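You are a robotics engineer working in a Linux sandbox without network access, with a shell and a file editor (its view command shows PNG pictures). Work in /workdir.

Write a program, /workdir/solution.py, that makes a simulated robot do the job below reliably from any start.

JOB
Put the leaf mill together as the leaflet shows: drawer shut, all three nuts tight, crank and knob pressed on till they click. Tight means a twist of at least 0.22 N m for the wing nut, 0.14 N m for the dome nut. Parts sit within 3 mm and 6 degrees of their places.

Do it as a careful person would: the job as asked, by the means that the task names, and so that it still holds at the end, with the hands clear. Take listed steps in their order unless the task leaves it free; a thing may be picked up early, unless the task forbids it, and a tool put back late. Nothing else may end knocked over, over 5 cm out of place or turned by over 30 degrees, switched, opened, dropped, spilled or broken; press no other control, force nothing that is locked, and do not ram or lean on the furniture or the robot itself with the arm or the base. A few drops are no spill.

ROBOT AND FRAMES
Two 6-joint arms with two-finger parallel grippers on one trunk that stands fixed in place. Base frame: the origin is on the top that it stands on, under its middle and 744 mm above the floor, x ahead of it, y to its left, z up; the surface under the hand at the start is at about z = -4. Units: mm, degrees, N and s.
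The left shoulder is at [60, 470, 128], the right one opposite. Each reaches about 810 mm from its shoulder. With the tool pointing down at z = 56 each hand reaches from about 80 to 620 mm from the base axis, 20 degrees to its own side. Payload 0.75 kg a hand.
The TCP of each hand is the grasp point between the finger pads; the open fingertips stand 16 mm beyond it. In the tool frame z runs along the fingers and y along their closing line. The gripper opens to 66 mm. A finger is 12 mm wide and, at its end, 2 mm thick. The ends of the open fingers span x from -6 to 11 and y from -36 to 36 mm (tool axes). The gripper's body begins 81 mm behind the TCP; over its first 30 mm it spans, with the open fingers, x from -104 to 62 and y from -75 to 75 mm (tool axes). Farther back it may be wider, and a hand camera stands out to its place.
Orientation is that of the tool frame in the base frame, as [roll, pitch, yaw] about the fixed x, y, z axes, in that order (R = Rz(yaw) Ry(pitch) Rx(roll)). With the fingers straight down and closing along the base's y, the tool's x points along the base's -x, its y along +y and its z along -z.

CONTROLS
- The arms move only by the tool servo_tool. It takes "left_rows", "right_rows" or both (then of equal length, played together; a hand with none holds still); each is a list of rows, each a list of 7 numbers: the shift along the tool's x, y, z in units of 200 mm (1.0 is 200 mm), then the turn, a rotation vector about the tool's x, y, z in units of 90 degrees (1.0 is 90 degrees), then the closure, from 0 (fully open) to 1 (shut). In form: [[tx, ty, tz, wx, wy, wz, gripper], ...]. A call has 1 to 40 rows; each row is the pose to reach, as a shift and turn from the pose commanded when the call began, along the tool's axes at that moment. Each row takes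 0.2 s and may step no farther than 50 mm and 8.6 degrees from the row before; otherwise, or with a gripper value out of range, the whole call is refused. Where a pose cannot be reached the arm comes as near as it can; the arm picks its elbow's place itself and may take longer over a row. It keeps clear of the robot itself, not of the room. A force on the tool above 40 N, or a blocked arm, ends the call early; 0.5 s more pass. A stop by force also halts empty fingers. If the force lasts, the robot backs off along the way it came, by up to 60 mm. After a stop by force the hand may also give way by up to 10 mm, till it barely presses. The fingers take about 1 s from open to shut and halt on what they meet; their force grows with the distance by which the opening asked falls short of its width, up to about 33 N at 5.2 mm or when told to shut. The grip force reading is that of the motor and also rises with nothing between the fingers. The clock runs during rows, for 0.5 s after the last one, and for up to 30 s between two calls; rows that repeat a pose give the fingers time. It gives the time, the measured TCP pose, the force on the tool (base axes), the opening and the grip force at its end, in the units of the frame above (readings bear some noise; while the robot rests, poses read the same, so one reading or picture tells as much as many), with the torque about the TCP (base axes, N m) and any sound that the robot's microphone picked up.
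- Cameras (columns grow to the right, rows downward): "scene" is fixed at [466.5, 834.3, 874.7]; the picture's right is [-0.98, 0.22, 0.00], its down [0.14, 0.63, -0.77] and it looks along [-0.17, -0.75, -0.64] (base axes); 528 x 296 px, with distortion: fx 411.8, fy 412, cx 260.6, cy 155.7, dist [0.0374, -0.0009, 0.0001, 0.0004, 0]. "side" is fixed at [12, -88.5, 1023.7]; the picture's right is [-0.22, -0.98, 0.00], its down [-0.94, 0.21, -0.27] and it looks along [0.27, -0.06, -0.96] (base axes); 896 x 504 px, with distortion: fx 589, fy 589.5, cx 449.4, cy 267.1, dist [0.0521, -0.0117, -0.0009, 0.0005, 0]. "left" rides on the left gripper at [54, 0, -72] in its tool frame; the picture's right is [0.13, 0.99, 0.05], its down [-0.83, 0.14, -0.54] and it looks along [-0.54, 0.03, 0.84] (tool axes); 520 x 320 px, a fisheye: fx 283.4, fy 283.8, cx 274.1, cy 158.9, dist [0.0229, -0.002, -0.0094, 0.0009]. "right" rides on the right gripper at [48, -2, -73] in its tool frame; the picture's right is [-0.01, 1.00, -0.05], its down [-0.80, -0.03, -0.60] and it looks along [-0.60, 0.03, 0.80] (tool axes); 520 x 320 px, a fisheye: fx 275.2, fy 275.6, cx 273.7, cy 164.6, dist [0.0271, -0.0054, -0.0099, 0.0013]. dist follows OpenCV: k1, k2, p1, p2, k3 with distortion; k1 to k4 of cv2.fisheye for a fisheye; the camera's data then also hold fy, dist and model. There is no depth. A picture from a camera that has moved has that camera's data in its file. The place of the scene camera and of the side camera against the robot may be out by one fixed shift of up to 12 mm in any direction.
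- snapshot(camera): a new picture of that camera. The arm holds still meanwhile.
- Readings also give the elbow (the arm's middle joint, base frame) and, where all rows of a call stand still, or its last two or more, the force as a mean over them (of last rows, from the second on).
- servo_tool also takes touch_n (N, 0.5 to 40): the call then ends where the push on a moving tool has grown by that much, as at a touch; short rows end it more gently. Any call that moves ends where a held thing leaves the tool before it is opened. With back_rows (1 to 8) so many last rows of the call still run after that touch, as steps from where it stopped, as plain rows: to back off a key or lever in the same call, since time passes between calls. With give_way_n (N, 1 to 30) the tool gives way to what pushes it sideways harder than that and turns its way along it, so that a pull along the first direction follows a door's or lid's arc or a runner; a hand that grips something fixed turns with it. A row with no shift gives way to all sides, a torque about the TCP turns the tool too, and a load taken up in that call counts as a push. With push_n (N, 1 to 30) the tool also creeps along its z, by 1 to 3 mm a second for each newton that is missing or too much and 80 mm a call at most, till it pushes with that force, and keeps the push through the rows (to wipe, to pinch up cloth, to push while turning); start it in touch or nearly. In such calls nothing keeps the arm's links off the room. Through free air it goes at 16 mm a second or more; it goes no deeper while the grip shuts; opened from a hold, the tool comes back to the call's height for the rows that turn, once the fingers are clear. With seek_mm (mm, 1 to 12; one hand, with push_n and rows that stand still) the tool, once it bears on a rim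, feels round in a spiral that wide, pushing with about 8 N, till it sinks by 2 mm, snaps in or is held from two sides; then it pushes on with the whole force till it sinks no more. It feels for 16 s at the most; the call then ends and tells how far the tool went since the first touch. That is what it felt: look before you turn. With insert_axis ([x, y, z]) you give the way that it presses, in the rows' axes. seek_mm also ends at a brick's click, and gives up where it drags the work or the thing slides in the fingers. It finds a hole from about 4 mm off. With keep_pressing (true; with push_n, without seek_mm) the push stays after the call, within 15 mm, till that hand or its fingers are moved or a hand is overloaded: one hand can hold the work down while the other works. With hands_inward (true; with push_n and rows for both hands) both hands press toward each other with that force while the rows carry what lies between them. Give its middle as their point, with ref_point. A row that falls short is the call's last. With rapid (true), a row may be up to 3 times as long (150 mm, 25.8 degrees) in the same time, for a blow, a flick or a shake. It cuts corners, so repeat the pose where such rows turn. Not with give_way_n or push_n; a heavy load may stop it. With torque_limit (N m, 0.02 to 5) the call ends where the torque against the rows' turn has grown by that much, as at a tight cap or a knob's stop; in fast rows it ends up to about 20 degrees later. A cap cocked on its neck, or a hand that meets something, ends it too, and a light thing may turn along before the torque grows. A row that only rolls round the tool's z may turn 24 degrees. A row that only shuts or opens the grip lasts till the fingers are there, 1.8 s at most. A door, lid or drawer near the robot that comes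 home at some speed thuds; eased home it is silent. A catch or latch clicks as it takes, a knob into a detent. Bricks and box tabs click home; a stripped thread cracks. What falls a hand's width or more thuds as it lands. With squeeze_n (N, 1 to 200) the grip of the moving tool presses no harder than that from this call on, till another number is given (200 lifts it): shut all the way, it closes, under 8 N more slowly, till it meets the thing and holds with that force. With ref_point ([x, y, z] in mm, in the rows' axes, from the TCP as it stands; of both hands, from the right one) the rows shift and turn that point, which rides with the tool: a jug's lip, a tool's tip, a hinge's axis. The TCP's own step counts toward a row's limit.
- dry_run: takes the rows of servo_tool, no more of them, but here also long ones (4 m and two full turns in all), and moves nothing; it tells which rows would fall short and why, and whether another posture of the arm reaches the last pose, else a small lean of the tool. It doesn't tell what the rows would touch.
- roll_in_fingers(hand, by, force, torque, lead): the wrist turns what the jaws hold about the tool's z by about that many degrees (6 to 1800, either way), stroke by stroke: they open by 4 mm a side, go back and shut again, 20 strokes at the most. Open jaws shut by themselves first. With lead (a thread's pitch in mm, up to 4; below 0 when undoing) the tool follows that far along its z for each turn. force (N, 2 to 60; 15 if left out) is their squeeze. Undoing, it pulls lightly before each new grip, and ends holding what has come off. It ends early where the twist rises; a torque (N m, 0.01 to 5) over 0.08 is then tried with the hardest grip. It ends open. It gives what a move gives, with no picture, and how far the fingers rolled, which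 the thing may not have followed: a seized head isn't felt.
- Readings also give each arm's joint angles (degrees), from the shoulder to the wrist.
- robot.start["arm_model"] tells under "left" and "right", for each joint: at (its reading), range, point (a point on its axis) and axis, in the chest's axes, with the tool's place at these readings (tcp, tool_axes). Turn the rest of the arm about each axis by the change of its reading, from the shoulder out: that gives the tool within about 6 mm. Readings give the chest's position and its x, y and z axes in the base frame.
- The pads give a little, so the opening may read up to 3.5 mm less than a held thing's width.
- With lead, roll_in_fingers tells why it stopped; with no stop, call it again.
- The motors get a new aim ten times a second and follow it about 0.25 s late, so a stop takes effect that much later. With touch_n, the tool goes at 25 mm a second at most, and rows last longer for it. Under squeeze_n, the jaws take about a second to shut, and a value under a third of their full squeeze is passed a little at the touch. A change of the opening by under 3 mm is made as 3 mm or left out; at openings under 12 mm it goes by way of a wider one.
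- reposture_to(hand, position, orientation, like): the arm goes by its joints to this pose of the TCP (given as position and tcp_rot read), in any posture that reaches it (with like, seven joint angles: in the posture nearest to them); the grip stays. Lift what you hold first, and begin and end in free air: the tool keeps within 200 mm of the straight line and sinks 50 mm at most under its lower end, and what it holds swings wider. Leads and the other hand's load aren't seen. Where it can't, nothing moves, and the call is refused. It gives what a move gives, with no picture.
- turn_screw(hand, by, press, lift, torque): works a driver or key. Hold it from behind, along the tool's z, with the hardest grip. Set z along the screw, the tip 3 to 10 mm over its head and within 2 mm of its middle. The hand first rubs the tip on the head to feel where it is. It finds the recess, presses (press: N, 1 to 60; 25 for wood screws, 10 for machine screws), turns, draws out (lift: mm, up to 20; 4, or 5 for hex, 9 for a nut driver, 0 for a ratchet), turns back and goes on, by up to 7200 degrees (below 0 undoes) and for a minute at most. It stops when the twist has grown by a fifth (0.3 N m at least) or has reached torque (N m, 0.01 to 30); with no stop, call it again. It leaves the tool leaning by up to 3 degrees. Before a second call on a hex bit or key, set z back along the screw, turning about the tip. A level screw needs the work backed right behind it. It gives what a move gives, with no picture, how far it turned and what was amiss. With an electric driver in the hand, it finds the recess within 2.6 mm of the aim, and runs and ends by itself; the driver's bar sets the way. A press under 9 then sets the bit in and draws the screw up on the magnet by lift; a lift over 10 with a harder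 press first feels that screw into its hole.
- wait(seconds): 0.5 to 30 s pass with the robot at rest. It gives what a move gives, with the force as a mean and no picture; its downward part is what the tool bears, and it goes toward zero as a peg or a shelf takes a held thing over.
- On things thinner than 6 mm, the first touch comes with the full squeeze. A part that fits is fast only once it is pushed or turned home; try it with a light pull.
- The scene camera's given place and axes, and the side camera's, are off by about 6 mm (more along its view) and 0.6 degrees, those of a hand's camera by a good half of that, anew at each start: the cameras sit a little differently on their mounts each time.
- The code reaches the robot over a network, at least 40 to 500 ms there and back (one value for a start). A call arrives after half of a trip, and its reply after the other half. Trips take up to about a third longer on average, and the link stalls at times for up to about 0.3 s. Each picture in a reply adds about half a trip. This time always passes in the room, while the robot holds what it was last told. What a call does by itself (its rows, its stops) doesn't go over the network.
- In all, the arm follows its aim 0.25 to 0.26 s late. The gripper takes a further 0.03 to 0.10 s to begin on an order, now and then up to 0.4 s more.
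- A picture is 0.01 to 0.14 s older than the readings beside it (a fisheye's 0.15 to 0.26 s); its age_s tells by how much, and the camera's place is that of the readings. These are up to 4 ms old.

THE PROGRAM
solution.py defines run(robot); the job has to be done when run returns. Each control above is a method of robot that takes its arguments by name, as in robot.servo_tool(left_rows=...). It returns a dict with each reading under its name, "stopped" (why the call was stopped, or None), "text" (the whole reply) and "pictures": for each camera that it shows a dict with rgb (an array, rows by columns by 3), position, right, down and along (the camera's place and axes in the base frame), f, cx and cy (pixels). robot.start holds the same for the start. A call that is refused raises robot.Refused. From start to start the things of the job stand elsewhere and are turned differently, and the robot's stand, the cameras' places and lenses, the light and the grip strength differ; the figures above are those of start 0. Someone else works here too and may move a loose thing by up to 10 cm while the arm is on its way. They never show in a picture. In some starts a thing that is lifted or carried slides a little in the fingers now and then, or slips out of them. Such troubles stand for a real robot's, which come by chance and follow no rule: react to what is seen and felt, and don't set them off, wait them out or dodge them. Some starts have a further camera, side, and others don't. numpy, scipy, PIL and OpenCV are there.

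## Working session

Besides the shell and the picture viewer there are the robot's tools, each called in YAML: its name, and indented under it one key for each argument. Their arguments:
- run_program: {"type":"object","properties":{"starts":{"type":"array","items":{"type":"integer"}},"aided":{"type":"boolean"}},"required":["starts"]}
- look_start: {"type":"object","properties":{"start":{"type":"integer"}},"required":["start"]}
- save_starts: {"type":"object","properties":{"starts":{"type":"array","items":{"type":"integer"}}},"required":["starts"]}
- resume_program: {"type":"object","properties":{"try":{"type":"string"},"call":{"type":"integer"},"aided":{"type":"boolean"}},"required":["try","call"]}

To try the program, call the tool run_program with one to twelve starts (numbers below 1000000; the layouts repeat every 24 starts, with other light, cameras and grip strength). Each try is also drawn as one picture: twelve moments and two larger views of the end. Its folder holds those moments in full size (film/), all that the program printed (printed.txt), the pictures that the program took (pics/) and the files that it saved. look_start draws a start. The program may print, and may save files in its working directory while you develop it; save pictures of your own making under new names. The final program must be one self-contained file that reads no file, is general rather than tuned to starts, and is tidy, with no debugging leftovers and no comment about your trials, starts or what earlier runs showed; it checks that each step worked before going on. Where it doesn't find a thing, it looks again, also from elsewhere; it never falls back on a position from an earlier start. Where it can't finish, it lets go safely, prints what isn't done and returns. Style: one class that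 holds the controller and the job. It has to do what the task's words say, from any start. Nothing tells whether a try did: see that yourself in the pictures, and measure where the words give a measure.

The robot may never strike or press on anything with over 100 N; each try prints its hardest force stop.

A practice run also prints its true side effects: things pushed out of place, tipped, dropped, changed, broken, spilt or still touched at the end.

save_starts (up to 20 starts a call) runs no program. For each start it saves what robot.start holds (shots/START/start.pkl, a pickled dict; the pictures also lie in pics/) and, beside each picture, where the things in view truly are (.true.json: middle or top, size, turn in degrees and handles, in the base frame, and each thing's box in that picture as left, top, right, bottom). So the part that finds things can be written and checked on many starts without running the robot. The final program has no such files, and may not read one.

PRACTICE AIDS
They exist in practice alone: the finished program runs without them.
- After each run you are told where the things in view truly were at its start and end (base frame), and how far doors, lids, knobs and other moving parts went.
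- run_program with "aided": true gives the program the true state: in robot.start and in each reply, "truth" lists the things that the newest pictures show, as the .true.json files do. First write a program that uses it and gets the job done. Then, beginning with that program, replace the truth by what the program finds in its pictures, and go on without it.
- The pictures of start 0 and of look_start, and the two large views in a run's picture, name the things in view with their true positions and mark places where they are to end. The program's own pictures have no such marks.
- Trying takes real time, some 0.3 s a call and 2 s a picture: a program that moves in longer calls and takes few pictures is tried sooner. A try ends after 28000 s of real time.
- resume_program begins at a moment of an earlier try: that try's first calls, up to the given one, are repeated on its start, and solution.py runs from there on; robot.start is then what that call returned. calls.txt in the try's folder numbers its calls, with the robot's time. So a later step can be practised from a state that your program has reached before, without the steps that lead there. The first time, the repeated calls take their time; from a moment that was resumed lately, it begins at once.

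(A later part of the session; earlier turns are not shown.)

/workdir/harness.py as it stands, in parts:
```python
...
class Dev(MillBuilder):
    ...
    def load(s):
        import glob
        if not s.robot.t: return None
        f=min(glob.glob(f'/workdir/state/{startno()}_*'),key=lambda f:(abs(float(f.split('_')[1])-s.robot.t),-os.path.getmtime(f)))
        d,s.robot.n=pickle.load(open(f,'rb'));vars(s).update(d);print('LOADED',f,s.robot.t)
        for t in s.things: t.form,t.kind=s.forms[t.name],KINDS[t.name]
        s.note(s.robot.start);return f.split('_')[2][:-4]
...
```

```bash
cd /workdir && cat src/f_find.py src/z1_move.py src/z2_see.py
```

```text
# ---------------------------------------------------------------- searching the table

class Chart:
    """The edges that many views agree on, as seen from above on level planes."""

    STEP = 1.4

    def __init__(self, views, height, low, high):
        self.low, self.height, self.fields, self.layers = np.array(low[:2], float), height, [], {}
        self.size = tuple(cv2.getOptimalDFTSize(int(side / self.STEP)) for side in np.subtract(high[:2], low[:2]))
        for view in views:
            eye = view.pose[:3, 3]
            coarse = table_grid(eye - 480, eye + 480, 16, height)
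            seen = coarse[self.weight(view, coarse, project(view, coarse)) > 0]
            if len(seen):
                grid = table_grid(seen.min(0) - 16, seen.max(0) + 16, self.STEP, height)
                pixels = project(view, grid)
                rgb, weight = sample(view.rgb, pixels), 3000 * self.weight(view, grid, pixels)[..., None]
                edges = edge_field(rgb)
                self.fields.append((eye, grid[0, 0, :2], [np.dstack([values * weight, weight]).astype(np.int16) for values in (
                    edges[..., :2] / (edges[..., 2:] + FAINT_EDGE ** 2), tints(rgb, view))]))

    @staticmethod
    def weight(view, grid, pixels):
        offset = grid - view.pose[:3, 3]
        distance = np.linalg.norm(offset, axis=-1)
        return sample(view.clear, pixels, cv2.INTER_NEAREST) * np.clip(-offset[..., 2] / distance - 0.5, 0, 0.3) * (
            1000 / np.maximum(distance, 150))

    def mean(self, which, height):
        """The views' mean of the edges (0) or the tints (1) at that height."""
        total = np.zeros((*self.size[::-1], 3 + which), np.float32)
        for eye, corner, fields in self.fields:
            zoom = (eye[2] - height) / (eye[2] - self.height)
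            shift = (eye[:2] + (corner - eye[:2]) * zoom - self.low) / self.STEP
            total += cv2.warpAffine(fields[which], np.c_[np.eye(2) * zoom, shift], self.size)
        return total[..., :-1] / (total[..., -1:] + 200)

    def layer(self, height):
        """The spectrum of the edges at that height."""
        if height not in self.layers:
            self.layers = dict(list(self.layers.items())[-5:])
            self.layers[height] = fft2(self.mean(0, height) @ np.complex64([1, 1j]))
        return self.layers[height]

    def stencil(self, places, values):
        """The spectrum that gathers a layer's values from these places (x + iy) around each spot."""
        kernel, at = np.zeros(self.size[::-1], np.complex64), np.round(-places / self.STEP)
        np.add.at(kernel, (at.imag.astype(int) % self.size[1], at.real.astype(int) % self.size[0]), values)
        return fft2(kernel)

    def spots(self, thing, rest, yaws, count):
        """The likeliest poses of a thing that rests like this, turned by one of the yaws."""
        form, up = thing.form, rest[2, :3]
        first, second = form.first @ up > 0.01, form.second @ up > 0.01
        chosen = np.flatnonzero(((first != second) | (first & form.sharp)) & (np.abs(form.along @ up) < 0.8))
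        lifted = form.points[chosen] + 0.8 * unit(form.first[chosen] + form.second[chosen])
        chosen = chosen[~is_solid(form, lifted[:, None] + up * RAY_STEPS[:, None]).any(1)]
        points, core = apply(rest, form.points[chosen] * thing.scale), apply(rest, form.core * thing.scale)
        along = form.along[chosen] @ rest[:3, :3].T
        bands = np.round((points[:, 2].max() - points[:, 2]) / 5).astype(int)
        sizes = np.bincount(bands)
        groups = [bands == band for band in np.argsort(-sizes)[:3] if sizes[band] > 0.2 * sizes.max()]
        wrong = fft2(np.minimum(colour_penalty(thing, self.mean(1, np.percentile(core[:, 2], 75))), 0.5).astype(np.float32))
        best, best_yaw = np.full(self.size[::-1], -1.0), np.zeros(self.size[::-1])
        for yaw in yaws:
            flat = np.array([1, 1j, 0]) * np.exp(1j * np.radians(yaw))
            total = wrong * self.stencil(core @ flat, -1 / len(core))
            for group in groups:
                total += self.layer(round(points[group, 2].mean())) * self.stencil(
                    points[group] @ flat, -np.exp(-2j * np.angle(along[group] @ flat)) / np.sum(groups))
            score = ifft2(total).real
            best_yaw[score > best] = yaw
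            best = np.maximum(best, score)
        found = []
        for _ in range(count):
            _, score, _, at = cv2.minMaxLoc(best)
            found.append((score, upright((*(self.low + np.multiply(at, self.STEP)), 0), best_yaw[at[::-1]]) @ rest))
            cv2.circle(best, at, 9, -1, -1)
        return found


def nearest_views(thing, frame, views, count):
    """The views that show a thing best."""
    middle = apply(frame, thing.form.middle * thing.scale)
    showing = [view for view in views if sample(view.clear, project(view, middle[None, None]), cv2.INTER_NEAREST)[0, 0]]
    return sorted(showing, key=lambda view: length(view.pose[:3, 3] - middle))[:count]


def tints(rgb, view):
    """Colours against the table's in that view: brightness, redness and yellowness, as logarithms."""
    table = np.percentile(view.rgb[::6, ::6][view.clear[::6, ::6] > 0], 65, axis=0)
    return np.log((rgb + 10.0) / (table + 10)) @ [[0.33, 1, 0], [0.34, -1, 1], [0.33, 0, -1]]


def colour_penalty(thing, tint):
    own = thing.kind.tint
    spread = [0.17, 0.06 + 0.15 * abs(own[1]), 0.09 + 0.25 * max(own[2], 0)]
    return 0.15 * np.maximum(0.0, length((tint - own) / spread) - 2)


def tint_of(thing, frame, views):
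    points, seen = apply(frame, thing.form.core * thing.scale), [np.zeros(3)]
    for view in views:
        pixels = project(view, points)[:, None]
        seen.append(tints(sample(view.rgb, pixels)[sample(view.clear, pixels, cv2.INTER_NEAREST) > 0], view))
    return np.median(np.vstack(seen), axis=0)


# ---------------------------------------------------------------- the robot and the job

class Trouble(Exception):
    """A step didn't work out."""


class MillBuilder:
    """Drives both arms, keeps track of the parts and puts the mill together."""

    def __init__(self, robot):
        self.robot, self.views, self.things = robot, [], []
        self.table, self.scale, self.mill, self.forms = -5.0, 1.0, None, build_forms()
        self.right, self.left = self.arms = [SimpleNamespace(
            name=name, errors=0 * ERROR_SPREAD, closure=0.0, load=None, grip=None, mounts=[],
            bias=np.zeros(6), play=JOINT_PLAY, unsure=True) for name in SIDES]
        self.note(robot.start)
        for arm in self.arms:
            arm.aim = pose(arm.read[:3, 3], hand_axes(heading(-arm.read[:3, 0])))

    # ------------------------------------------------------------ moving

    def note(self, reply):
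        """Takes over the readings of a reply."""
        for arm in self.arms:
            axes = Rotation.from_euler("xyz", reply[f"{arm.name}_tcp_rot"], degrees=True).as_matrix()
            arm.read = pose(reply[f"{arm.name}_position"], axes)
            arm.joints = joints_at(arm.name, arm.read)
            arm.tool = tool_poses(arm.name, arm.joints[None], arm.errors)[0]
            arm.opening, arm.force = reply[f"{arm.name}_opening"], np.array(reply[f"{arm.name}_ft_force"])
            arm.torque = np.array(reply[f"{arm.name}_wrist_torque"])
        return reply

    def command(self, arm, aims, **options):
        """Plays commanded poses as rows. The reply tells under "cut" whether they were cut short."""
        for first in range(0, len(aims), 20):
            steps = [inverse(arm.aim) @ aim for aim in aims[first:first + 20]]
            rows = [np.r_[step[:3, 3] / 200, turn_of(step[:3, :3]) / 90, arm.closure].tolist() for step in steps]
            reply = self.note(self.robot.servo_tool(**{f"{arm.name}_rows": rows}, **options))
            reply["cut"] = bool(reply["stopped"]) or "now the measured one" in reply["text"]
            if reply["cut"]:
                arm.unsure = "now the measured one" not in reply["text"]
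                arm.aim = pose(arm.read[:3, 3], arm.aim[:3, :3]) if arm.unsure else arm.read
                break
            arm.aim = aims[first + len(steps) - 1]
        return reply

    def follow(self, arm, path, rest=1, learn=True, **options):
        """Leads the joints' readings along a path. Each joint is led ahead by its play, the
        angle that friction holds it back, and by a bias that is learnt from where it lands."""
        aims, last, way = [arm.aim], arm.joints, np.zeros(6)
        for joints in path:
            way, last = np.clip(way + (joints - last) / 0.08, -1, 1), joints
            aims += line(aims[-1], read_pose(arm.name, joints + arm.bias + way * arm.play), 48, 8.3)
        reply = self.command(arm, aims[1:] + aims[-1:] * rest, **options)
        if learn and not reply["cut"]:
            short = np.clip(last - arm.joints, -1.5, 1.5)
            if arm.unsure:
                arm.aim, arm.unsure = shifted(arm.aim, (arm.read - read_pose(arm.name, last))[:3, 3]), False
            else:
                arm.bias, arm.play = arm.bias + 0.45 * short, np.clip(arm.play + 0.08 * way * short, 0, 2 * JOINT_PLAY)
        return reply

    def glide(self, arm, goal, step=12.0, **options):
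        """Moves the tool along a straight line, by step mm a row."""
        path = joints_for(arm, line(arm.tool, goal, step, max(2, step / 3), ease=True))
        if leeway(path).min() < -3:
            raise Trouble("a pose is out of reach")
        return self.follow(arm, path, **options)

    def settle(self, arm, goal, within=0.6, back=EZ):
        """Brings the tool to a pose in free air. Where it lands off, it draws back and comes again."""
        reply = self.glide(arm, goal, 8)
        for _ in range(5):
            if reply["stopped"]:
                raise Trouble("the hand met something")
            print("    settle", arm.tool[:3, 3] - goal[:3, 3])
            if length((goal[:3, 3] - arm.tool[:3, 3]) * (1 - 0.6 * np.abs(back))) < within:
                return
            reply = self.follow(arm, joints_for(arm, shifted(goal, np.outer([5, 5, 2, 0], back))))

    def swing(self, arm, goal):
        """Goes to a pose by the joints, without regard to what stands on the table."""
        if self.follow(arm, joint_path(arm, arm.joints, joints_for(arm, [goal])[0]), rest=2)["stopped"]:
            raise Trouble("the hand met something")

    def room(self, *left_out):
        """A measure of how far points in the tool frame stay from everything, at many tool poses."""
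        tree = cKDTree(np.vstack([apply(self.mill.pose, LEAFLET)] + [
            apply(thing.pose, thing.form.skin * thing.scale) for thing in self.things
            if not any(thing is other for other in left_out)]), balanced_tree=False)

        def clearance(tools, points, most=25.0):
            placed = points @ np.swapaxes(tools[..., :3, :3], -1, -2) + tools[..., None, :3, 3]
            return np.minimum(tree.query(placed, distance_upper_bound=most)[0].min(-1), most)

        return clearance

    def travel(self, arm, goal):
        """Goes up, across and down to a pose, as high as is needed to clear everything."""
        points, clearance = hand_points(arm.opening), self.room(arm.load)
        if arm.load:
            skin = arm.load.form.skin
            points = np.vstack([points, apply(arm.grip, skin[::1 + len(skin) // 500] * arm.load.scale)])
        ends = np.array([arm.tool, goal])
        wanted, best = min(18.0, clearance(ends, points).min() + 8), None
        for height in ends[:, 2, 3].max() + np.arange(0, 260, 15):
            tops = shifted(ends, np.outer(height - ends[:, 2, 3], EZ))
            for _ in range(12):
                far = joints_for(arm, tops)[:, 2] < JOINT_RANGE[0, 2] + 2
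                tops = shifted(tops, 8 * far[:, None] * unit((shoulder(arm.name) - tops[:, :3, 3]) * [1, 1, 0]))
                if not far.any():
                    break
            rise, fall = (joints_for(arm, line(*pair, 25, 7, ease=True)) for pair in ((arm.tool, tops[0]), (tops[1], goal)))
            across = np.array(joint_path(arm, rise[-1], joints_for(arm, tops)[1]))
            tools = tool_poses(arm.name, np.linspace(across[0], across[-1], 2 * len(across)), arm.errors)
            room = clearance(tools, points).min() + 3 * min(0, 2 + leeway(np.vstack([rise, fall])).min())
            if best is None or room > best[0]:
                best = room, np.vstack([rise, across, fall])
            if room >= wanted:
                break
        if best[0] < 3:
            raise Trouble("there is no free way")
        if self.follow(arm, best[1], rest=2)["stopped"]:
            raise Trouble("the hand was stopped on its way")

    def open_to(self, arm, opening, **options):
        """Sets the fingers, with the arm at rest."""
        arm.closure = float(np.clip(1 - opening / 66, 0, 1))
        return self.command(arm, [arm.aim] * 2, **options)

    # ------------------------------------------------------------ seeing

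    def look(self, arm):
        """Takes a picture with a hand's camera."""
        picture = self.robot.snapshot(camera=arm.name)["pictures"][arm.name]
        if len(arm.mounts) < 10:
            axes = np.transpose([picture["right"], picture["down"], picture["along"]])
            arm.mounts.append(inverse(arm.read) @ pose(picture["position"], axes))
            mean = np.mean(arm.mounts, axis=0)
            arm.mount = pose(mean[:3, 3], Rotation.from_matrix(mean[:3, :3]).as_matrix())
            arm.focal = np.array([picture["f"], picture["fy"]])
        view = SimpleNamespace(arm=arm, joints=arm.joints, opening=arm.opening, rgb=np.asarray(picture["rgb"], np.uint8),
                               dist=picture["dist"], middle=np.array([picture["cx"], picture["cy"]]))
        place_view(view)
        view.edges, view.clear = edge_field(view.rgb), clear_of_fingers(view, arm.opening)
        return view

    def survey(self):
        """Looks at the whole table with both hands and calibrates the arms on these views."""
        self.views = []
        for arm in (self.left, self.right):
            for x, y, z, yaw, lean, roll in LOOKOUTS[arm.name]:
                self.swing(arm, pose((x, y, z), hand_axes(yaw, lean) @ turn(EX * roll)))
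                self.views.append(self.look(arm))
        self.table, disagreement = calibrate(self.arms, self.views, self.table, CALIBRATION_ROUNDS)
        for arm in self.arms:
            arm.tool = tool_poses(arm.name, arm.joints[None], arm.errors)[0]
        return disagreement

    def new_thing(self, name):
        return SimpleNamespace(name=name, kind=KINDS[name], form=self.forms[name], scale=self.scale, pose=None, fitted=False)

    def named(self, name):
        return [thing for thing in self.things if thing.name == name]

    def neighbours(self, thing, frame):
        """The things that may hide some of this one."""
        return [other for other in self.things if other is not thing and length(
            other.pose[:2, 3] - frame[:2, 3]) < other.form.radius + thing.form.radius + other.form.top]

    def likeness(self, thing, frame, views):
        """How well edges and colour in the views bear out a thing at that pose; about 0.7 if it is there."""
        return agreement(thing, frame, views, others=self.neighbours(thing, frame))[0] - colour_penalty(
            thing, tint_of(thing, frame, views))

    def is_free(self, thing, frame):
        """Whether a thing could be there without reaching into another."""
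        points = apply(frame, thing.form.core * thing.scale)
        return not any(is_solid(other.form, apply(inverse(other.pose), points) / other.scale).mean() > 0.15
                       for other in self.neighbours(thing, frame))

    def best_spot(self, thing, chart, views, rests):
        """The likeliest pose of a thing on the chart, and its likeness."""
        spots, results = [], [(-1.0, None)]
        for rest in rests:
            period = thing.kind.period if abs(rest[2, 2]) > 0.99 else 360
            yaws = np.arange(0, period or 1, min(12, 260 / thing.form.radius))
            spots += [(score, frame, period) for score, frame in chart.spots(thing, rest, yaws, 30) if self.is_free(thing, frame)]
        for _, frame, period in sorted(spots, key=lambda spot: -spot[0])[:3 + len(rests)]:
            near = nearest_views(thing, frame, views, 4)
            frame, quality = fit(thing, frame, near, [3, 3, 0, 0, 0, 8 * bool(period)], reaches=(2, 1.2), about=pose(frame[:3, 3]))
            results.append((self.likeness(thing, frame, near) + (quality - 0.5) / 2, frame))
        return max(results, key=lambda result: result[0])

    def find_things(self):
        """Finds the mill's base, which tells the size of all parts, and then the parts."""
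        chart = Chart(self.views, self.table, (20, -610), (620, 350))
        self.mill, guesses = self.new_thing("base"), []
        for self.mill.scale in np.arange(0.92, 1.13, 0.02):
            guesses.append((*chart.spots(self.mill, pose(EZ * self.table), np.arange(-16, 17, 2), 1)[0], self.mill.scale))
        _, frame, self.mill.scale = max(guesses, key=lambda guess: guess[0])
        self.mill.pose, _ = fit(self.mill, frame, nearest_views(self.mill, frame, self.views, 8), [5, 5, 0, 0, 0, 5], grow=3)
        self.scale, self.things = self.mill.scale, [self.mill]
        for name in list(KINDS)[1:-1]:
            for _ in range(KINDS[name].count):
                thing = self.new_thing(name)
                rest = pose(EZ * (self.table + 12.5 * self.scale * (name == "clamp plate")))
                likeness, thing.pose = self.best_spot(thing, chart, self.views, [rest])
                print("found", name, round(likeness, 2), thing.pose[:3, 3], heading(thing.pose[:3, 0]).round())
                self.things.append(thing)
        self.things.append(self.new_thing("spindle"))
        self.things[-1].pose = shifted(self.named("peg block")[0].pose, EZ * 4.5 * self.scale)

    def measure_base(self):
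        """Measures the base from close by, with the hand that will work on it."""
        views, middle = [], apply(self.mill.pose, EZ * DECK)
        for yaw, lean in ((130, 0), (90, 20), (50, -10), (0, 10), (-50, 0)):
            axes = hand_axes(yaw, lean)
            tool = pose(middle - axes @ [-20, 0, 95], axes)
            if leeway(joints_for(self.right, [tool]))[0] > 0:
                self.travel(self.right, tool)
                views.append(self.look(self.right))
        self.mill.pose, quality = fit(self.mill, self.mill.pose, views, [3, 3, 0.05, 0, 0, 3], grow=2, reaches=(2, 1.5, 1.2))
        print("base", quality, self.mill.pose[:3, 3], heading(self.mill.pose[:3, 0]), self.mill.scale, self.scale)
        self.scale = self.mill.scale
        for thing in self.things:
            thing.scale = self.scale

    def refit(self, thing, views, reach=8.0):
        """Fits a resting thing anew near where it was last seen. Returns its likeness."""
        others, turns = self.neighbours(thing, thing.pose), thing.kind.period > 0 or abs(thing.pose[2, 2]) < 0.9
        frame = best_shift(thing, [thing.pose], views, shift_grid(reach, 0.8), others)
        frame, _ = fit(thing, frame, views, [3, 3, 0, 0, 0, 5 * turns], others, about=pose(frame[:3, 3]))
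        likeness = self.likeness(thing, frame, views)
        print("refit", thing.name, round(likeness, 2), frame[:3, 3] - thing.pose[:3, 3])
        thing.pose = frame
        return likeness

    def check_grip(self, arm, views):
        """Sees how the load sits in the fingers."""
        thing = arm.load
        frame, quality = fit(thing, arm.tool @ arm.grip, views, [1.5, 0.4, 0.15, 0.3, 0.5, 1.0 * bool(thing.kind.period)],
                             about=arm.tool @ pose(PAD - 4 * EZ), reaches=(5, 3, 2, 1.5))
        d = inverse(arm.tool) @ frame
        print("grip", thing.name, round(quality, 2), d[:3, 3] - arm.grip[:3, 3], turn_of(d[:3, :3] @ arm.grip[:3, :3].T))
        arm.grip, thing.pose = inverse(arm.tool) @ frame, frame
        return quality
```

```bash
cd /workdir && cat src/z3_job.py lib.py harness.py solution.py sheet.py; ls state tmp | head -50
```

```text
    # ------------------------------------------------------------ taking and putting down

    def stances(self, arm, thing, grasp, frame, clearance, rise):
        """The best of the like turns of a thing's frame for a grasp: its merit, and that frame."""
        turns = np.arange(0, 360, thing.kind.period or 15)
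        frames = frame @ upright((0, 0, 0), turns)
        tools = frames @ hand_on(grasp, thing.scale)
        low, high = joints_for(arm, tools), joints_for(arm, shifted(tools, EZ * rise))
        merit = np.minimum(np.minimum(leeway(low), leeway(high)), 12) / 4 - np.abs(low[:, 5]) / 90
        reached = np.flatnonzero(np.minimum(leeway(low), leeway(high)) > 0)
        if not len(reached):
            return -np.inf, frame
        points = hand_points(min(66, grasp.width * thing.scale + 2 * grasp.gap))
        room = np.min([clearance(shifted(tools[reached], EZ * height), points, 9.0) for height in (0, 10, 25)], axis=0)
        merit = np.where(room > 2.0, merit[reached] + room, -np.inf)
        return merit.max(), frames[reached[merit.argmax()]]

    def choose_grasp(self, arm, thing, goal, rise, ignored=()):
        """A grasp that suits a thing both where it is and at its goal, with the frames for the two."""
        here, there, options = self.room(thing), self.room(thing, *ignored), []
        for grasp in thing.kind.grasps:
            first, start = self.stances(arm, thing, grasp, thing.pose, here, 45)
            second, end = self.stances(arm, thing, grasp, goal, there, rise)
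            options.append((first + second - abs(grasp.lean) / 10, grasp, start, end))
        best = max(options, key=lambda option: option[0])
        print("grasp", thing.name, arm.name, best[0])
        return best[1:] if np.isfinite(best[0]) else None

    def take(self, arm, thing, grasp):
        """Looks at a thing from close by, takes it and lifts it."""
        hand, width = hand_on(grasp, thing.scale), grasp.width * thing.scale
        arm.closure = max(0.0, 1 - (width + 2 * grasp.gap) / 66)
        above = (thing.form.top - grasp.point[2]) * thing.scale
        self.travel(arm, shifted(thing.pose @ hand, EZ * (above + 25)))
        view = self.look(arm)
        self.refit(thing, [view])
        self.show(view, thing, "pre")
        self.settle(arm, shifted(thing.pose @ hand, EZ * (above + 5)), 1.5)
        self.settle(arm, shifted(thing.pose @ hand, EZ * 0.3), 0.8)
        self.open_to(arm, 0)
        print("width", thing.name, arm.opening, width)
        if abs(arm.opening - width + 1) > 4:
            raise Trouble(f"the {thing.name} is not between the fingers")
        arm.load, arm.grip = thing, inverse(arm.tool) @ thing.pose
        arm.grip[1, 3] = inverse(hand)[1, 3]
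        self.glide(arm, shifted(arm.tool, EZ * (40 if thing.name == "spindle" else 20)), 6)
        view = self.look(arm)
        self.check_grip(arm, [view])
        self.show(view, thing, "held")

    def release(self, arm, gap=5.0, rise=30.0):
        """Lets go and lifts the hand off."""
        arm.load.pose, arm.load = arm.tool @ arm.grip, None
        self.open_to(arm, arm.opening + 2 * gap + 1)
        self.glide(arm, shifted(arm.tool, EZ * rise), 8)

    def pass_over(self, thing, goal, rise):
        """The left hand sets a thing down where the right one can take it."""
        arm, clearance = self.left, self.room(thing)
        spots = table_grid((150, -120), (440, 130), 20, self.table).reshape(-1, 3)
        frames = upright(spots, heading(goal[:3, 0]))
        skin = thing.form.skin[::1 + len(thing.form.skin) // 150] * thing.scale
        reach = np.maximum(*[length(spots[:, :2] - shoulder(hand)[:2]) for hand in SIDES])
        merit = clearance(frames, skin, 45.0) - np.maximum(reach - 520, 0) / 4 - length(spots - thing.pose[:3, 3]) / 50
        for frame in frames[np.argsort(-merit)[:15]]:
            moved = SimpleNamespace(**{**vars(thing), "pose": frame})
            if (choice := self.choose_grasp(arm, thing, frame, 45)) and self.choose_grasp(self.right, moved, goal, rise):
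                break
        else:
            raise Trouble(f"the {thing.name} can't be brought within reach")
        grasp, thing.pose, frame = choice
        self.travel(self.right, PARKED["right"])
        self.take(arm, thing, grasp)
        tool = frame @ inverse(arm.grip)
        self.travel(arm, shifted(tool, EZ * 20))
        self.glide(arm, shifted(tool, EZ * 4), 6)
        self.glide(arm, shifted(tool, EZ * -2), 2, learn=False)
        self.release(arm)
        thing.pose = upright((*thing.pose[:2, 3], self.table), heading(thing.pose[:3, 0]))
        self.travel(arm, PARKED["left"])

    def fetch(self, thing, goal, rise):
        """Gets a part into the right hand. Returns the goal, turned as suits the hand."""
        if not (choice := self.choose_grasp(self.right, thing, goal, rise)):
            self.pass_over(thing, goal, rise)
            choice = self.choose_grasp(self.right, thing, goal, rise)
        grasp, thing.pose, goal = choice
        self.take(self.right, thing, grasp)
        return goal

    def seat(self, x, y, z):
        """A pose in the finished mill."""
        return self.mill.pose @ pose(np.array([x, y, z]) * self.scale)
import glob as _g, pickle, json, time, os, sys
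_src=''.join(open(_f).read() for _f in sorted(_g.glob('/workdir/src/*.py')))
_fn='/workdir/tmp/built.py'
if not os.path.exists(_fn) or open(_fn).read()!=_src: open(_fn,'w').write(_src)
exec(compile(_src,_fn,'exec'));cv2.setNumThreads(1)
np.set_printoptions(precision=2,suppress=True,linewidth=220)
def rpose(r,h): return pose(r[h+'_position'],Rotation.from_euler('xyz',r[h+'_tcp_rot'],degrees=True).as_matrix())
def cpose(p): return pose(p['position'],Rotation.from_matrix(np.transpose([p['right'],p['down'],p['along']])).as_matrix())
def old_views(run,arms=None):
    L=[x for x in pickle.load(open(run+'/log.pkl','rb')) if x[0]=='snap']; V=[]; arms=arms or {}
    for h in SIDES:
        l=[x for x in L if x[1]==h]
        if not l: continue
        M=np.mean([inverse(rpose(x[4],h))@cpose(x[3]['pictures'][h]) for x in l],0);M[:3,:3]=Rotation.from_matrix(M[:3,:3]).as_matrix()
        p=l[0][3]['pictures'][h]
        arms.setdefault(h,SimpleNamespace(name=h,mount=M,errors=0*ERROR_SPREAD,focal=np.array([p['f'],p['fy']])))
        g=np.array([x[3]['pictures'][h]['rgb'][...,1] for x in l]); m=cv2.erode((np.percentile(g,70,axis=0)>85).astype(np.uint8),disc(4))
        for x in l:
            p=x[3]['pictures'][h]
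            v=SimpleNamespace(arm=arms[h],joints=joints_at(h,rpose(x[4],h)),rgb=p['rgb'],tone=np.log(p['rgb'].astype(np.float32)+10),clear=m,dist=p['dist'],middle=np.array([p['cx'],p['cy']]),opening=x[4][h+'_opening'],truth=x[3].get('truth'),tag=x[2])
            place_view(v);V.append(v)
    return arms,V
def ray(v,uv):
    n=cv2.fisheye.undistortPoints(np.asarray(uv,float).reshape(-1,1,2),np.array([[v.focal[0],0,v.middle[0]],[0,v.focal[1],v.middle[1]],[0,0,1]]),np.array(v.dist,float)).reshape(-1,2)
    return unit(np.c_[n,np.ones(len(n))]@v.pose[:3,:3].T)
def sheet(ims,n,path,scale=1):
    h=max(i.shape[0] for i in ims);w=max(i.shape[1] for i in ims)
    ims=[cv2.copyMakeBorder(np.ascontiguousarray(i),0,h-i.shape[0],0,w-i.shape[1],0) for i in ims]
    while len(ims)%n: ims.append(np.zeros_like(ims[0]))
    o=np.vstack([np.hstack(ims[i:i+n]) for i in range(0,len(ims),n)])
    if scale!=1:o=cv2.resize(o,None,fx=scale,fy=scale,interpolation=cv2.INTER_CUBIC if scale>1 else cv2.INTER_AREA)
    cv2.imwrite(path,o[...,::-1] if o.ndim==3 else o)
def tri(obs):
    A=np.zeros((3,3));b=np.zeros(3)
    for v,uv in obs:
        d=ray(v,uv)[0];M=np.eye(3)-np.outer(d,d);A+=M;b+=M@v.pose[:3,3]
    return np.linalg.solve(A,b)
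def rect(v,F,ax,ur,vr,w,k=4,gam=.7,g=10):
    """rectify on plane of frame F; ax=(u axis,v axis), w=third coordinate"""
    U,W=np.meshgrid(np.arange(ur[0],ur[1],1/k),np.arange(vr[1],vr[0],-1/k));P=np.full(U.shape+(3,),float(w));P[...,ax[0]]=U;P[...,ax[1]]=W
    o=(255*(sample(v.rgb,project(v,apply(F,P)),cv2.INTER_CUBIC)/255.)**gam).astype(np.uint8)
    for a in range(-300,300,g):
        for b in range(-300,300,g):
            x,y=int((a-ur[0])*k),int((vr[1]-b)*k)
            if 0<=x<o.shape[1] and 0<=y<o.shape[0]: cv2.circle(o,(x,y),2 if a%50==0 and b%50==0 else 1,(0,255,255) if a and b else (0,255,0),-1)
    return o
def cviews(s,runs=('007',)):
    arms,z=pickle.load(open(f'/workdir/tmp/cal{s}.pkl','rb'));V=[]
    for r in runs: V+=old_views(f'/workdir/runs/{r}_start{s}',arms)[1]
    return V,z
def overlay(v,items,k=4,pad=14,others=(),gam=.75,crop=True):
    im=cv2.resize((255*(v.rgb/255.)**gam).astype(np.uint8),None,fx=k,fy=k,interpolation=cv2.INTER_CUBIC);A=[]
    for t,F in items:
        c=seen_edges(t,F,v,others)
        if not len(c): continue
        u=drawn_edges(t,F,v,c)[1];A.append(u)
        for x,y in (u+.5)*k-.5: cv2.circle(im,(int(round(x)),int(round(y))),1 if k>2 else 0,(0,255,255),-1)
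    if not crop: return im
    if not A: return im[:20,:20]
    A=np.vstack(A);a=np.maximum(A.min(0)-pad,0).astype(int)*k;b=(A.max(0)+pad).astype(int)*k
    return im[a[1]:b[1],a[0]:b[0]]
def prep(V):
    for v in V: v.edges=edge_field(v.rgb);v.clear=clear_of_fingers(v,v.opening);v.tone=None
    return V
def fitsize(im,w,h):
    s=min(w/im.shape[1],h/im.shape[0]);return cv2.resize(im,None,fx=s,fy=s,interpolation=cv2.INTER_AREA)
import os; os.environ['OPENBLAS_NUM_THREADS']='1'
from lib import *
import traceback
class Rob:
    def __init__(s,r): s.r=r;s.start=r.start;s.Refused=r.Refused;s.n=0;s.truth=r.start.get('truth');s.t=r.start.get('time_s',0);s.last=r.start
    def __getattr__(s,k):
        f=getattr(s.r,k)
        def g(**a):
            r=f(**a);s.n+=1
            if r.get('truth'): s.truth=r['truth']
            if 'time_s' in r and k!='snapshot':
                s.t=r['time_s'];s.last=r;h='left' if 'left_rows' in a or a.get('hand')=='left' else 'right'
                ex=[l for l in r['text'].split('\n') if not l.startswith(('left','right','chest','time_s','stops so far'))]
                op={x:y for x,y in a.items() if 'rows' not in x}
                print(f"  #{s.n} {s.t:.0f}s {h[0]}",k if k!='servo_tool' else len(a[h+'_rows']),op or '',r[h+'_position'],r[h+'_tcp_rot'],'F',r[h+'_ft_force'],'Tz',r[h+'_wrist_torque'][2],'o',r[h+'_opening'],r[h+'_gripper_force'],ex or r['stopped'] or '')
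            return r
        return g
def slim(v): return SimpleNamespace(**{k:x for k,x in vars(v).items() if k not in('edges','clear')})
def fat(v): v.edges=edge_field(v.rgb);v.clear=clear_of_fingers(v,v.opening);return v
def startno(): return int(os.getcwd().split('start')[-1].split('_')[0].split('/')[0])
NM={'powder drawer':'drawer','copper hopper':'hopper'}
class Dev(MillBuilder):
    k=0
    def command(s,arm,aims,**o):
        r=super().command(arm,aims,**o)
        with open('cmd.pkl','ab') as f: pickle.dump((arm.name,arm.aim,arm.read,arm.force,arm.torque,r['cut'] or arm.unsure,o),f)
        return r
    def show(s,view,things,tag,crop=True):
        things=things if isinstance(things,list) else [things];s.k+=1
        im=overlay(view,[(t,t.pose) for t in things],k=3,pad=30,crop=crop)
        im=fitsize(im,400,300);cv2.putText(im,f'{s.k} {tag}',(3,14),0,.5,(255,255,0));cv2.imwrite(f'v{s.k:03d}_{tag}.png',im[...,::-1])
        pickle.dump((slim2(view),[(t.name,t.pose,t.scale) for t in things+s.things],s.robot.truth),open(f'v{s.k:03d}_{tag}.pkl','wb'))
    def tell(s,*names):
        for t in s.robot.truth or []:
            if NM.get(t['name'],t['name']) in names: print('TRUE',t['name'],t['centre'],t['yaw'],t['tilt'],t['foot_top_z'])
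    def save(s,tag):
        s.robot.wait(seconds=.5)
        d={k:v for k,v in vars(s).items() if k not in('robot','views','forms')}
        for t in s.things: t.form=t.kind=None
        os.makedirs('/workdir/state',exist_ok=True)
        pickle.dump((d,s.robot.n),open(f'/workdir/state/{startno()}_{s.robot.t:.1f}_{tag}.pkl','wb'))
        for t in s.things: t.form,t.kind=s.forms[t.name],KINDS[t.name]
        print('SAVED',tag,'call',s.robot.n,s.robot.t)
    def load(s):
        import glob
        if not s.robot.t: return None
        f=min(glob.glob(f'/workdir/state/{startno()}_*'),key=lambda f:(abs(float(f.split('_')[1])-s.robot.t),-os.path.getmtime(f)))
        d,s.robot.n=pickle.load(open(f,'rb'));vars(s).update(d);print('LOADED',f,s.robot.t)
        for t in s.things: t.form,t.kind=s.forms[t.name],KINDS[t.name]
        s.note(s.robot.start);return f.split('_')[2][:-4]
def slim2(v):
    v=slim(v);v.arm=SimpleNamespace(**{k:x for k,x in vars(v.arm).items() if k!='load'});return v
import sys; sys.path.insert(0,'/workdir')
from harness import *
def off(m,goal):
    a=m.right;d=inverse(goal)@a.tool@a.grip;print('   off',d[:3,3]@goal[:3,:3].T,turn_of(d[:3,:3]))
def run(robot):
    sys.stdout=open('log.txt','w',buffering=1)
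    m=Dev(Rob(robot));a=m.right
    try:
        if not m.load():
            for b in m.arms: m.command(b,[shifted(b.aim,EZ*15)],touch_n=.5)
            print('cal',m.survey(),m.table);m.find_things();m.measure_base();m.save('found')
        S=m.scale
        t=m.named('drawer')[0];g=m.fetch(t,m.seat(-47.3-80.5-10,0,11.3),40)
        m.travel(a,shifted(g@inverse(a.grip),EZ*20));v=m.look(a);m.check_grip(a,[v]);m.show(v,[t,m.mill],'hover')
        m.settle(a,g@inverse(a.grip));off(m,g)
        for x in(8,16,30,55):
            g2=g@pose(EX*x);m.glide(a,g2@inverse(a.grip),4,learn=False);off(m,g2)
        m.release(a,4,60);v=m.look(a);m.show(v,[t,m.mill],'rel');m.tell('drawer')
        ax=m.mill.pose[:3,:3]@hand_axes(0,15);tip=apply(t.pose,np.array([-25,0,20])*S)-m.mill.pose[:3,0]*14;a.closure=1
        T=pose(tip-ax@PAD,ax);m.travel(a,shifted(T,EZ*40));m.settle(a,T,1)
        d=-47.3*S-apply(inverse(m.mill.pose),t.pose[:3,3])[0]+8
        for x in(d-10,d-3,d+3,d+9): m.glide(a,shifted(T,m.mill.pose[:3,0]*x),4,learn=False);print('  tip',apply(inverse(m.mill.pose)@a.tool,PAD))
        m.glide(a,T);m.glide(a,shifted(T,EZ*60));t.pose=m.seat(-47.3,0,9.8);v=m.look(a);m.show(v,[t],'shut');m.tell('drawer');m.save('drawer')
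        for n,entry,z in(('foot bearing',67,50),('spindle',83,50)):
            t=m.named(n)[0];g=m.fetch(t,m.seat(0,0,entry),30)
            m.travel(a,shifted(g@inverse(a.grip),EZ*15));v=m.look(a);m.check_grip(a,[v]);m.show(v,[t,m.mill],'hover')
            m.settle(a,shifted(g@inverse(a.grip),EZ*3));off(m,g)
            for dz in range(-2,z-entry,-4):
                m.glide(a,shifted(g@inverse(a.grip),EZ*dz),2,learn=False);off(m,g)
                if (a.tool@a.grip)[2,3]>g[2,3]+dz+5: break
            m.release(a,4,40);v=m.look(a);m.show(v,[t],'rel');m.tell(n);m.save(n)
    except Exception: traceback.print_exc(file=sys.stdout)
import sys,glob,cv2,numpy as np
F=[f for a in sys.argv[2:] for f in sorted(glob.glob(a))];n=int(sys.argv[1]);ims=[cv2.imread(f) for f in F]
h=max(i.shape[0] for i in ims);w=max(i.shape[1] for i in ims)
ims=[cv2.copyMakeBorder(i,0,h-i.shape[0],0,w-i.shape[1],0) for i in ims]
while len(ims)%n: ims.append(0*ims[0])
o=np.vstack([np.hstack(ims[i:i+n]) for i in range(0,len(ims),n)]);s=min(1,1600/o.shape[1]);cv2.imwrite('/workdir/tmp/a.png',cv2.resize(o,None,fx=s,fy=s,interpolation=cv2.INTER_AREA))
state:
0_197.7_found.pkl
0_291.0_drawer.pkl
0_327.6_foot bearing.pkl
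0_375.8_spindle.pkl
2_198.9_found.pkl
2_348.5_drawer.pkl
2_389.1_foot bearing.pkl
2_433.8_spindle.pkl
4_201.2_found.pkl
4_287.9_drawer.pkl
4_335.7_foot bearing.pkl
4_385.3_spindle.pkl

tmp:
a.png
b.png
built.py
cal0.pkl
cal1.pkl
cal2.pkl
cal3.pkl
cand0.pkl
cand1.pkl
cand2.pkl
cand3.pkl
cand4.pkl
cand5.pkl
cand6.pkl
cand7.pkl
```

View /workdir/start0/pics/000_side.png

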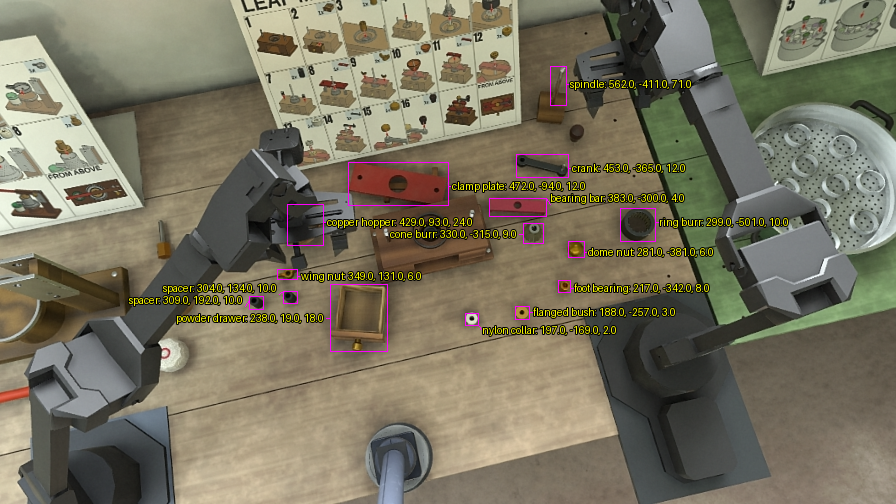

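```bash
cd /workdir && ls runs | tail -5; ls runs/011_start2; cut -c1-200 runs/011_start2/log.txt | tail -60; python3 -c "
import json
for t in json.load(open('shots/0/pics/000_side.true.json')) if isinstance(json.load(open('shots/0/pics/000_side.true.json')),list) else json.load(open('shots/0/pics/000_side.true.json')).get('things'): print(t)
" | cut -c1-260
```

```text
009_start2
010_start0
011_start0
011_start2
011_start4
calls.txt
film
film.png
log.txt
pics
printed.txt
solution.py
v001_pre.pkl
v001_pre.png
v002_held.pkl
v002_held.png
v003_pre.pkl
v003_pre.png
v004_held.pkl
v004_held.png
v005_hover.pkl
v005_hover.png
v006_rel.pkl
v006_rel.png
v007_shut.pkl
v007_shut.png
v008_pre.pkl
v008_pre.png
v009_held.pkl
v009_held.png
v010_hover.pkl
v010_hover.png
v011_rel.pkl
v011_rel.png
v012_pre.pkl
v012_pre.png
v013_held.pkl
v013_held.png
v014_hover.pkl
v014_hover.png
v015_rel.pkl
v015_rel.png
  #164 362s r 2  [125.1, -183.6, 19.8] [-178.5, 0.8, -100.9] F [0.3, -1.8, 1.5] Tz 0.02 o 15.8 32.8  
width foot bearing 15.8 16.907935677746647
  #165 365s r 7  [125.8, -184.3, 40.2] [-178.3, 0.8, -101.1] F [0.6, -0.4, -1.9] Tz -0.01 o 15.8 32.6  
grip foot bearing 0.48 [-0.15  0.06  0.  ] [ 0.28 -0.05  0.  ]
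  #167 370s r 20  [324.0, -102.8, 99.0] [-178.6, 0.3, -129.5] F [0.1, 0.5, 1.4] Tz 0.02 o 15.8 32.8  
  #168 371s r 1  [324.0, -102.8, 99.0] [-178.6, 0.3, -129.5] F [0.4, 0.6, 1.0] Tz 0.02 o 15.8 32.4  
grip foot bearing 0.48 [ 0.13 -0.02 -0.01] [ 0.23 -0.83  0.  ]
  #170 373s r 4  [326.7, -104.8, 87.7] [-178.5, 0.2, -129.6] F [1.2, 0.4, 0.2] Tz -0.03 o 15.8 33.4  
  #171 374s r 2  [327.2, -104.4, 90.7] [-178.5, -0.1, -129.6] F [-1.8, -3.6, -1.5] Tz -0.03 o 15.8 33.0  
  #172 375s r 2  [326.9, -104.5, 88.5] [-178.5, 0.0, -129.2] F [0.1, 1.8, -0.4] Tz 0.01 o 15.8 32.8  
  #173 376s r 2  [327.3, -106.1, 88.4] [-178.5, -0.3, -129.3] F [-0.9, -0.7, -1.0] Tz 0.02 o 15.8 33.0  
  #174 378s r 2  [327.3, -105.2, 88.5] [-178.5, -0.1, -129.4] F [0.6, -0.2, -0.5] Tz 0.01 o 15.8 32.9  
   off [-0.15 -0.28  2.07] [0.06 0.12 0.08]
  #175 380s r 6  [328.0, -105.4, 85.6] [-178.4, 0.0, -129.5] F [0.1, -1.3, 3.6] Tz -0.01 o 15.8 33.1  
   off [ 0.63 -0.5  -0.85] [-0.04  0.02 -0.04]
  #176 382s r 6  [326.7, -104.0, 83.2] [-178.3, 0.1, -129.6] F [-0.8, -1.2, 4.1] Tz -0.03 o 15.8 33.4  
   off [-0.57  0.86 -3.27] [-0.15 -0.07 -0.16]
  #177 384s r 7  [327.3, -104.2, 81.7] [-178.6, 0.2, -129.8] F [-2.4, -4.1, 13.6] Tz -0.04 o 15.8 32.9  
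   off [-0.04  0.83 -4.74] [ 0.15 -0.16 -0.38]
  #178 385s r 2  [327.0, -104.3, 76.6] [-178.6, 0.0, -129.5] F [0.5, 0.0, 1.6] Tz -0.02 o 24.8 0.0  
  #179 388s r 9  [327.5, -104.1, 115.2] [-178.5, -0.2, -130.1] F [0.8, 0.8, -1.8] Tz -0.02 o 24.8 0.0  
TRUE foot bearing [324.0, -111.0, 65.0] -100.0 2 [53.0, 77.0]
  #181 389s r wait {'seconds': 0.5} [327.5, -104.1, 115.2] [-178.5, -0.2, -130.1] F [0.4, 1.1, -2.3] Tz -0.01 o 24.8 0.0  
SAVED foot bearing call 181 389.1
grasp spindle right 23.873943327735553
  #182 394s r 20  [498.6, -382.7, 177.1] [-177.6, 0.6, -173.6] F [3.3, 0.7, 0.6] Tz -0.03 o 20.9 0.1  
  #183 395s r 2  [498.6, -382.7, 177.1] [-177.6, 0.6, -173.6] F [3.2, 1.1, 0.1] Tz -0.01 o 20.9 0.0  
refit spindle 0.01 [-1.3   0.57 -0.  ]
  #185 397s r 5  [497.1, -381.8, 158.5] [-177.6, 0.7, -173.6] F [3.8, 0.7, 1.4] Tz 0.03 o 20.9 0.1  
  #186 399s r 6  [495.8, -382.3, 134.6] [-177.7, 1.2, -173.3] F [1.2, 0.3, 1.0] Tz -0.01 o 20.9 0.1  
  #187 400s r 2  [496.5, -382.4, 133.7] [-177.6, 1.0, -173.1] F [-2.9, -1.5, -1.4] Tz -0.02 o 20.9 0.0  
  #188 402s r 2  [496.6, -382.4, 133.8] [-177.6, 1.0, -173.1] F [-3.5, -1.2, -1.0] Tz 0.04 o 6.5 33.2  
width spindle 6.5 7.044973199061102
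  #189 405s r 10  [496.8, -382.4, 170.9] [-177.5, 0.8, -173.2] F [0.9, 0.2, -1.9] Tz 0.03 o 6.5 33.1  
grip spindle 0.39 [ 1.07 -0.22  0.01] [-0.03  0.44  0.  ]
  #191 410s r 20  [327.2, -106.4, 238.6] [-177.6, 1.5, -130.7] F [2.4, 3.2, 0.5] Tz -0.01 o 6.5 32.9  
  #192 411s r 4  [327.3, -105.9, 230.2] [-177.5, 1.8, -130.5] F [3.4, 3.7, 1.7] Tz -0.04 o 6.5 32.6  
grip spindle 0.53 [-1.58 -0.3  -0.  ] [ 0.18 -0.11 -0.  ]
  #194 414s r 5  [327.0, -106.9, 215.3] [-177.9, 1.3, -130.5] F [1.7, 2.4, 1.2] Tz 0.0 o 6.5 33.4  
  #195 415s r 2  [326.5, -106.4, 215.4] [-177.6, 1.3, -130.3] F [-1.3, -2.2, -2.7] Tz -0.01 o 6.5 33.0  
   off [ 0.98 -0.47  3.18] [-0.29 -0.12 -0.04]
  #196 417s r 6  [326.3, -106.4, 209.8] [-177.6, 1.1, -130.2] F [1.8, 1.9, 0.0] Tz -0.02 o 6.5 33.1  
   off [ 0.45 -0.82 -2.4 ] [-0.3   0.08  0.02]
  #197 418s r 5  [326.1, -106.2, 206.0] [-177.9, 1.2, -130.3] F [2.1, 4.7, 0.2] Tz 0.0 o 6.5 33.0  
   off [-0.16  0.07 -6.17] [ 0.01 -0.01 -0.11]
  #198 420s r 5  [326.5, -106.2, 202.6] [-177.9, 1.2, -130.3] F [0.8, 2.4, 0.1] Tz 0.0 o 6.5 33.4  
   off [ 0.24  0.07 -9.57] [ 0.01 -0.02 -0.14]
  #199 422s r 6  [326.4, -106.3, 198.0] [-177.9, 1.1, -130.0] F [1.4, 2.5, 1.2] Tz 0.01 o 6.5 32.7  
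   off [ -0.02  -0.19 -14.15] [0.02 0.07 0.13]
  #200 424s r 5  [326.5, -106.2, 196.1] [-177.9, 1.4, -130.0] F [2.4, 2.7, 2.8] Tz 0.03 o 6.5 33.1  
   off [  0.56   0.45 -16.08] [ 0.02 -0.23  0.1 ]
  #201 426s r 6  [327.1, -105.8, 194.9] [-177.9, 1.8, -129.9] F [2.0, 2.4, 9.5] Tz -0.01 o 6.5 33.4  
   off [  1.8    1.58 -17.32] [ 0.04 -0.63  0.17]
  #202 428s r 8  [327.2, -105.2, 191.7] [-177.8, 2.0, -130.0] F [1.4, 1.0, 10.2] Tz -0.01 o 6.5 32.8  
   off [  2.4    2.35 -20.54] [-0.06 -0.82  0.03]
  #203 430s r 2  [326.7, -105.8, 189.4] [-177.8, 1.6, -130.0] F [0.6, -1.1, 0.1] Tz 0.01 o 15.5 0.0  
  #204 432s r 9  [326.7, -106.8, 231.3] [-177.9, 1.9, -130.2] F [-2.7, -2.5, -1.7] Tz -0.05 o 15.5 0.0  
TRUE spindle [324.0, -111.0, 125.0] 139.0 0 [53.0, 197.0]
  #206 434s r wait {'seconds': 0.5} [326.7, -106.8, 231.3] [-177.9, 1.9, -130.2] F [-1.3, -2.5, -0.6] Tz 0.01 o 15.5 0.0  
SAVED spindle call 206 433.8
{'name': 'powder drawer', 'centre': [238.0, 19.0, 18.0], 'size': [89.0, 111.0, 44.0], 'yaw': -107.0, 'tilt': 0, 'foot_top_z': [-4.0, 40.0], 'box': [330, 284, 387, 351]}
{'name': 'foot bearing', 'centre': [217.0, -342.0, 8.0], 'size': [17.0, 17.0, 23.0], 'yaw': -85.0, 'tilt': 0, 'foot_top_z': [-4.0, 19.0], 'box': [558, 280, 570, 292]}
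{'name': 'spindle', 'centre': [562.0, -411.0, 71.0], 'size': [8.0, 8.0, 142.0], 'yaw': -37.0, 'tilt': 0, 'foot_top_z': [0.0, 142.0], 'box': [550, 66, 566, 105]}
{'name': 'cone burr', 'centre': [330.0, -315.0, 9.0], 'size': [34.0, 36.0, 25.0], 'yaw': -87.0, 'tilt': 0, 'foot_top_z': [-4.0, 21.0], 'box': [523, 223, 543, 243]}
{'name': 'ring burr', 'centre': [299.0, -501.0, 10.0], 'size': [54.0, 53.0, 27.0], 'yaw': -97.0, 'tilt': 0, 'foot_top_z': [-4.0, 23.0], 'box': [620, 208, 655, 241]}
{'name': 'spacer', 'centre': [309.0, 192.0, 10.0], 'size': [17.0, 16.0, 27.0], 'yaw': -84.0, 'tilt': 0, 'foot_top_z': [-4.0, 23.0], 'box': [249, 296, 263, 309]}
{'name': 'spacer', 'centre': [304.0, 134.0, 10.0], 'size': [17.0, 16.0, 27.0], 'yaw': -126.0, 'tilt': 0, 'foot_top_z': [-4.0, 23.0], 'box': [283, 291, 297, 303]}
{'name': 'clamp plate', 'centre': [472.0, -94.0, 12.0], 'size': [175.0, 56.0, 8.0], 'yaw': 67.0, 'tilt': 0, 'foot_top_z': [8.0, 16.0], 'box': [348, 162, 448, 205]}
{'name': 'copper hopper', 'centre': [429.0, 93.0, 24.0], 'size': [87.0, 87.0, 55.0], 'yaw': -77.0, 'tilt': 0, 'foot_top_z': [-4.0, 51.0], 'box': [287, 204, 323, 245]}
{'name': 'bearing bar', 'centre': [383.0, -300.0, 4.0], 'size': [102.0, 23.0, 15.0], 'yaw': -106.0, 'tilt': 0, 'foot_top_z': [-4.0, 12.0], 'box': [489, 198, 546, 216]}
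{'name': 'flanged bush', 'centre': [188.0, -257.0, 3.0], 'size': [23.0, 22.0, 14.0], 'yaw': -118.0, 'tilt': 0, 'foot_top_z': [-4.0, 11.0], 'box': [515, 306, 529, 319]}
{'name': 'nylon collar', 'centre': [197.0, -169.0, 2.0], 'size': [21.0, 20.0, 12.0], 'yaw': -99.0, 'tilt': 0, 'foot_top_z': [-4.0, 8.0], 'box': [465, 313, 478, 325]}
{'name': 'wing nut', 'centre': [349.0, 131.0, 6.0], 'size': [36.0, 16.0, 20.0], 'yaw': -80.0, 'tilt': 0, 'foot_top_z': [-4.0, 16.0], 'box': [277, 269, 297, 279]}
{'name': 'wing nut', 'centre': [399.0, 193.0, 6.0], 'size': [36.0, 16.0, 20.0], 'yaw': -73.0, 'tilt': 0, 'foot_top_z': [-4.0, 16.0]}
{'name': 'crank', 'centre': [453.0, -365.0, 12.0], 'size': [97.0, 20.0, 31.0], 'yaw': -118.0, 'tilt': 0, 'foot_top_z': [-4.0, 27.0], 'box': [516, 154, 568, 177]}
{'name': 'dome nut', 'centre': [281.0, -381.0, 6.0], 'size': [27.0, 26.0, 20.0], 'yaw': -93.0, 'tilt': 0, 'foot_top_z': [-4.0, 16.0], 'box': [568, 241, 584, 257]}
```

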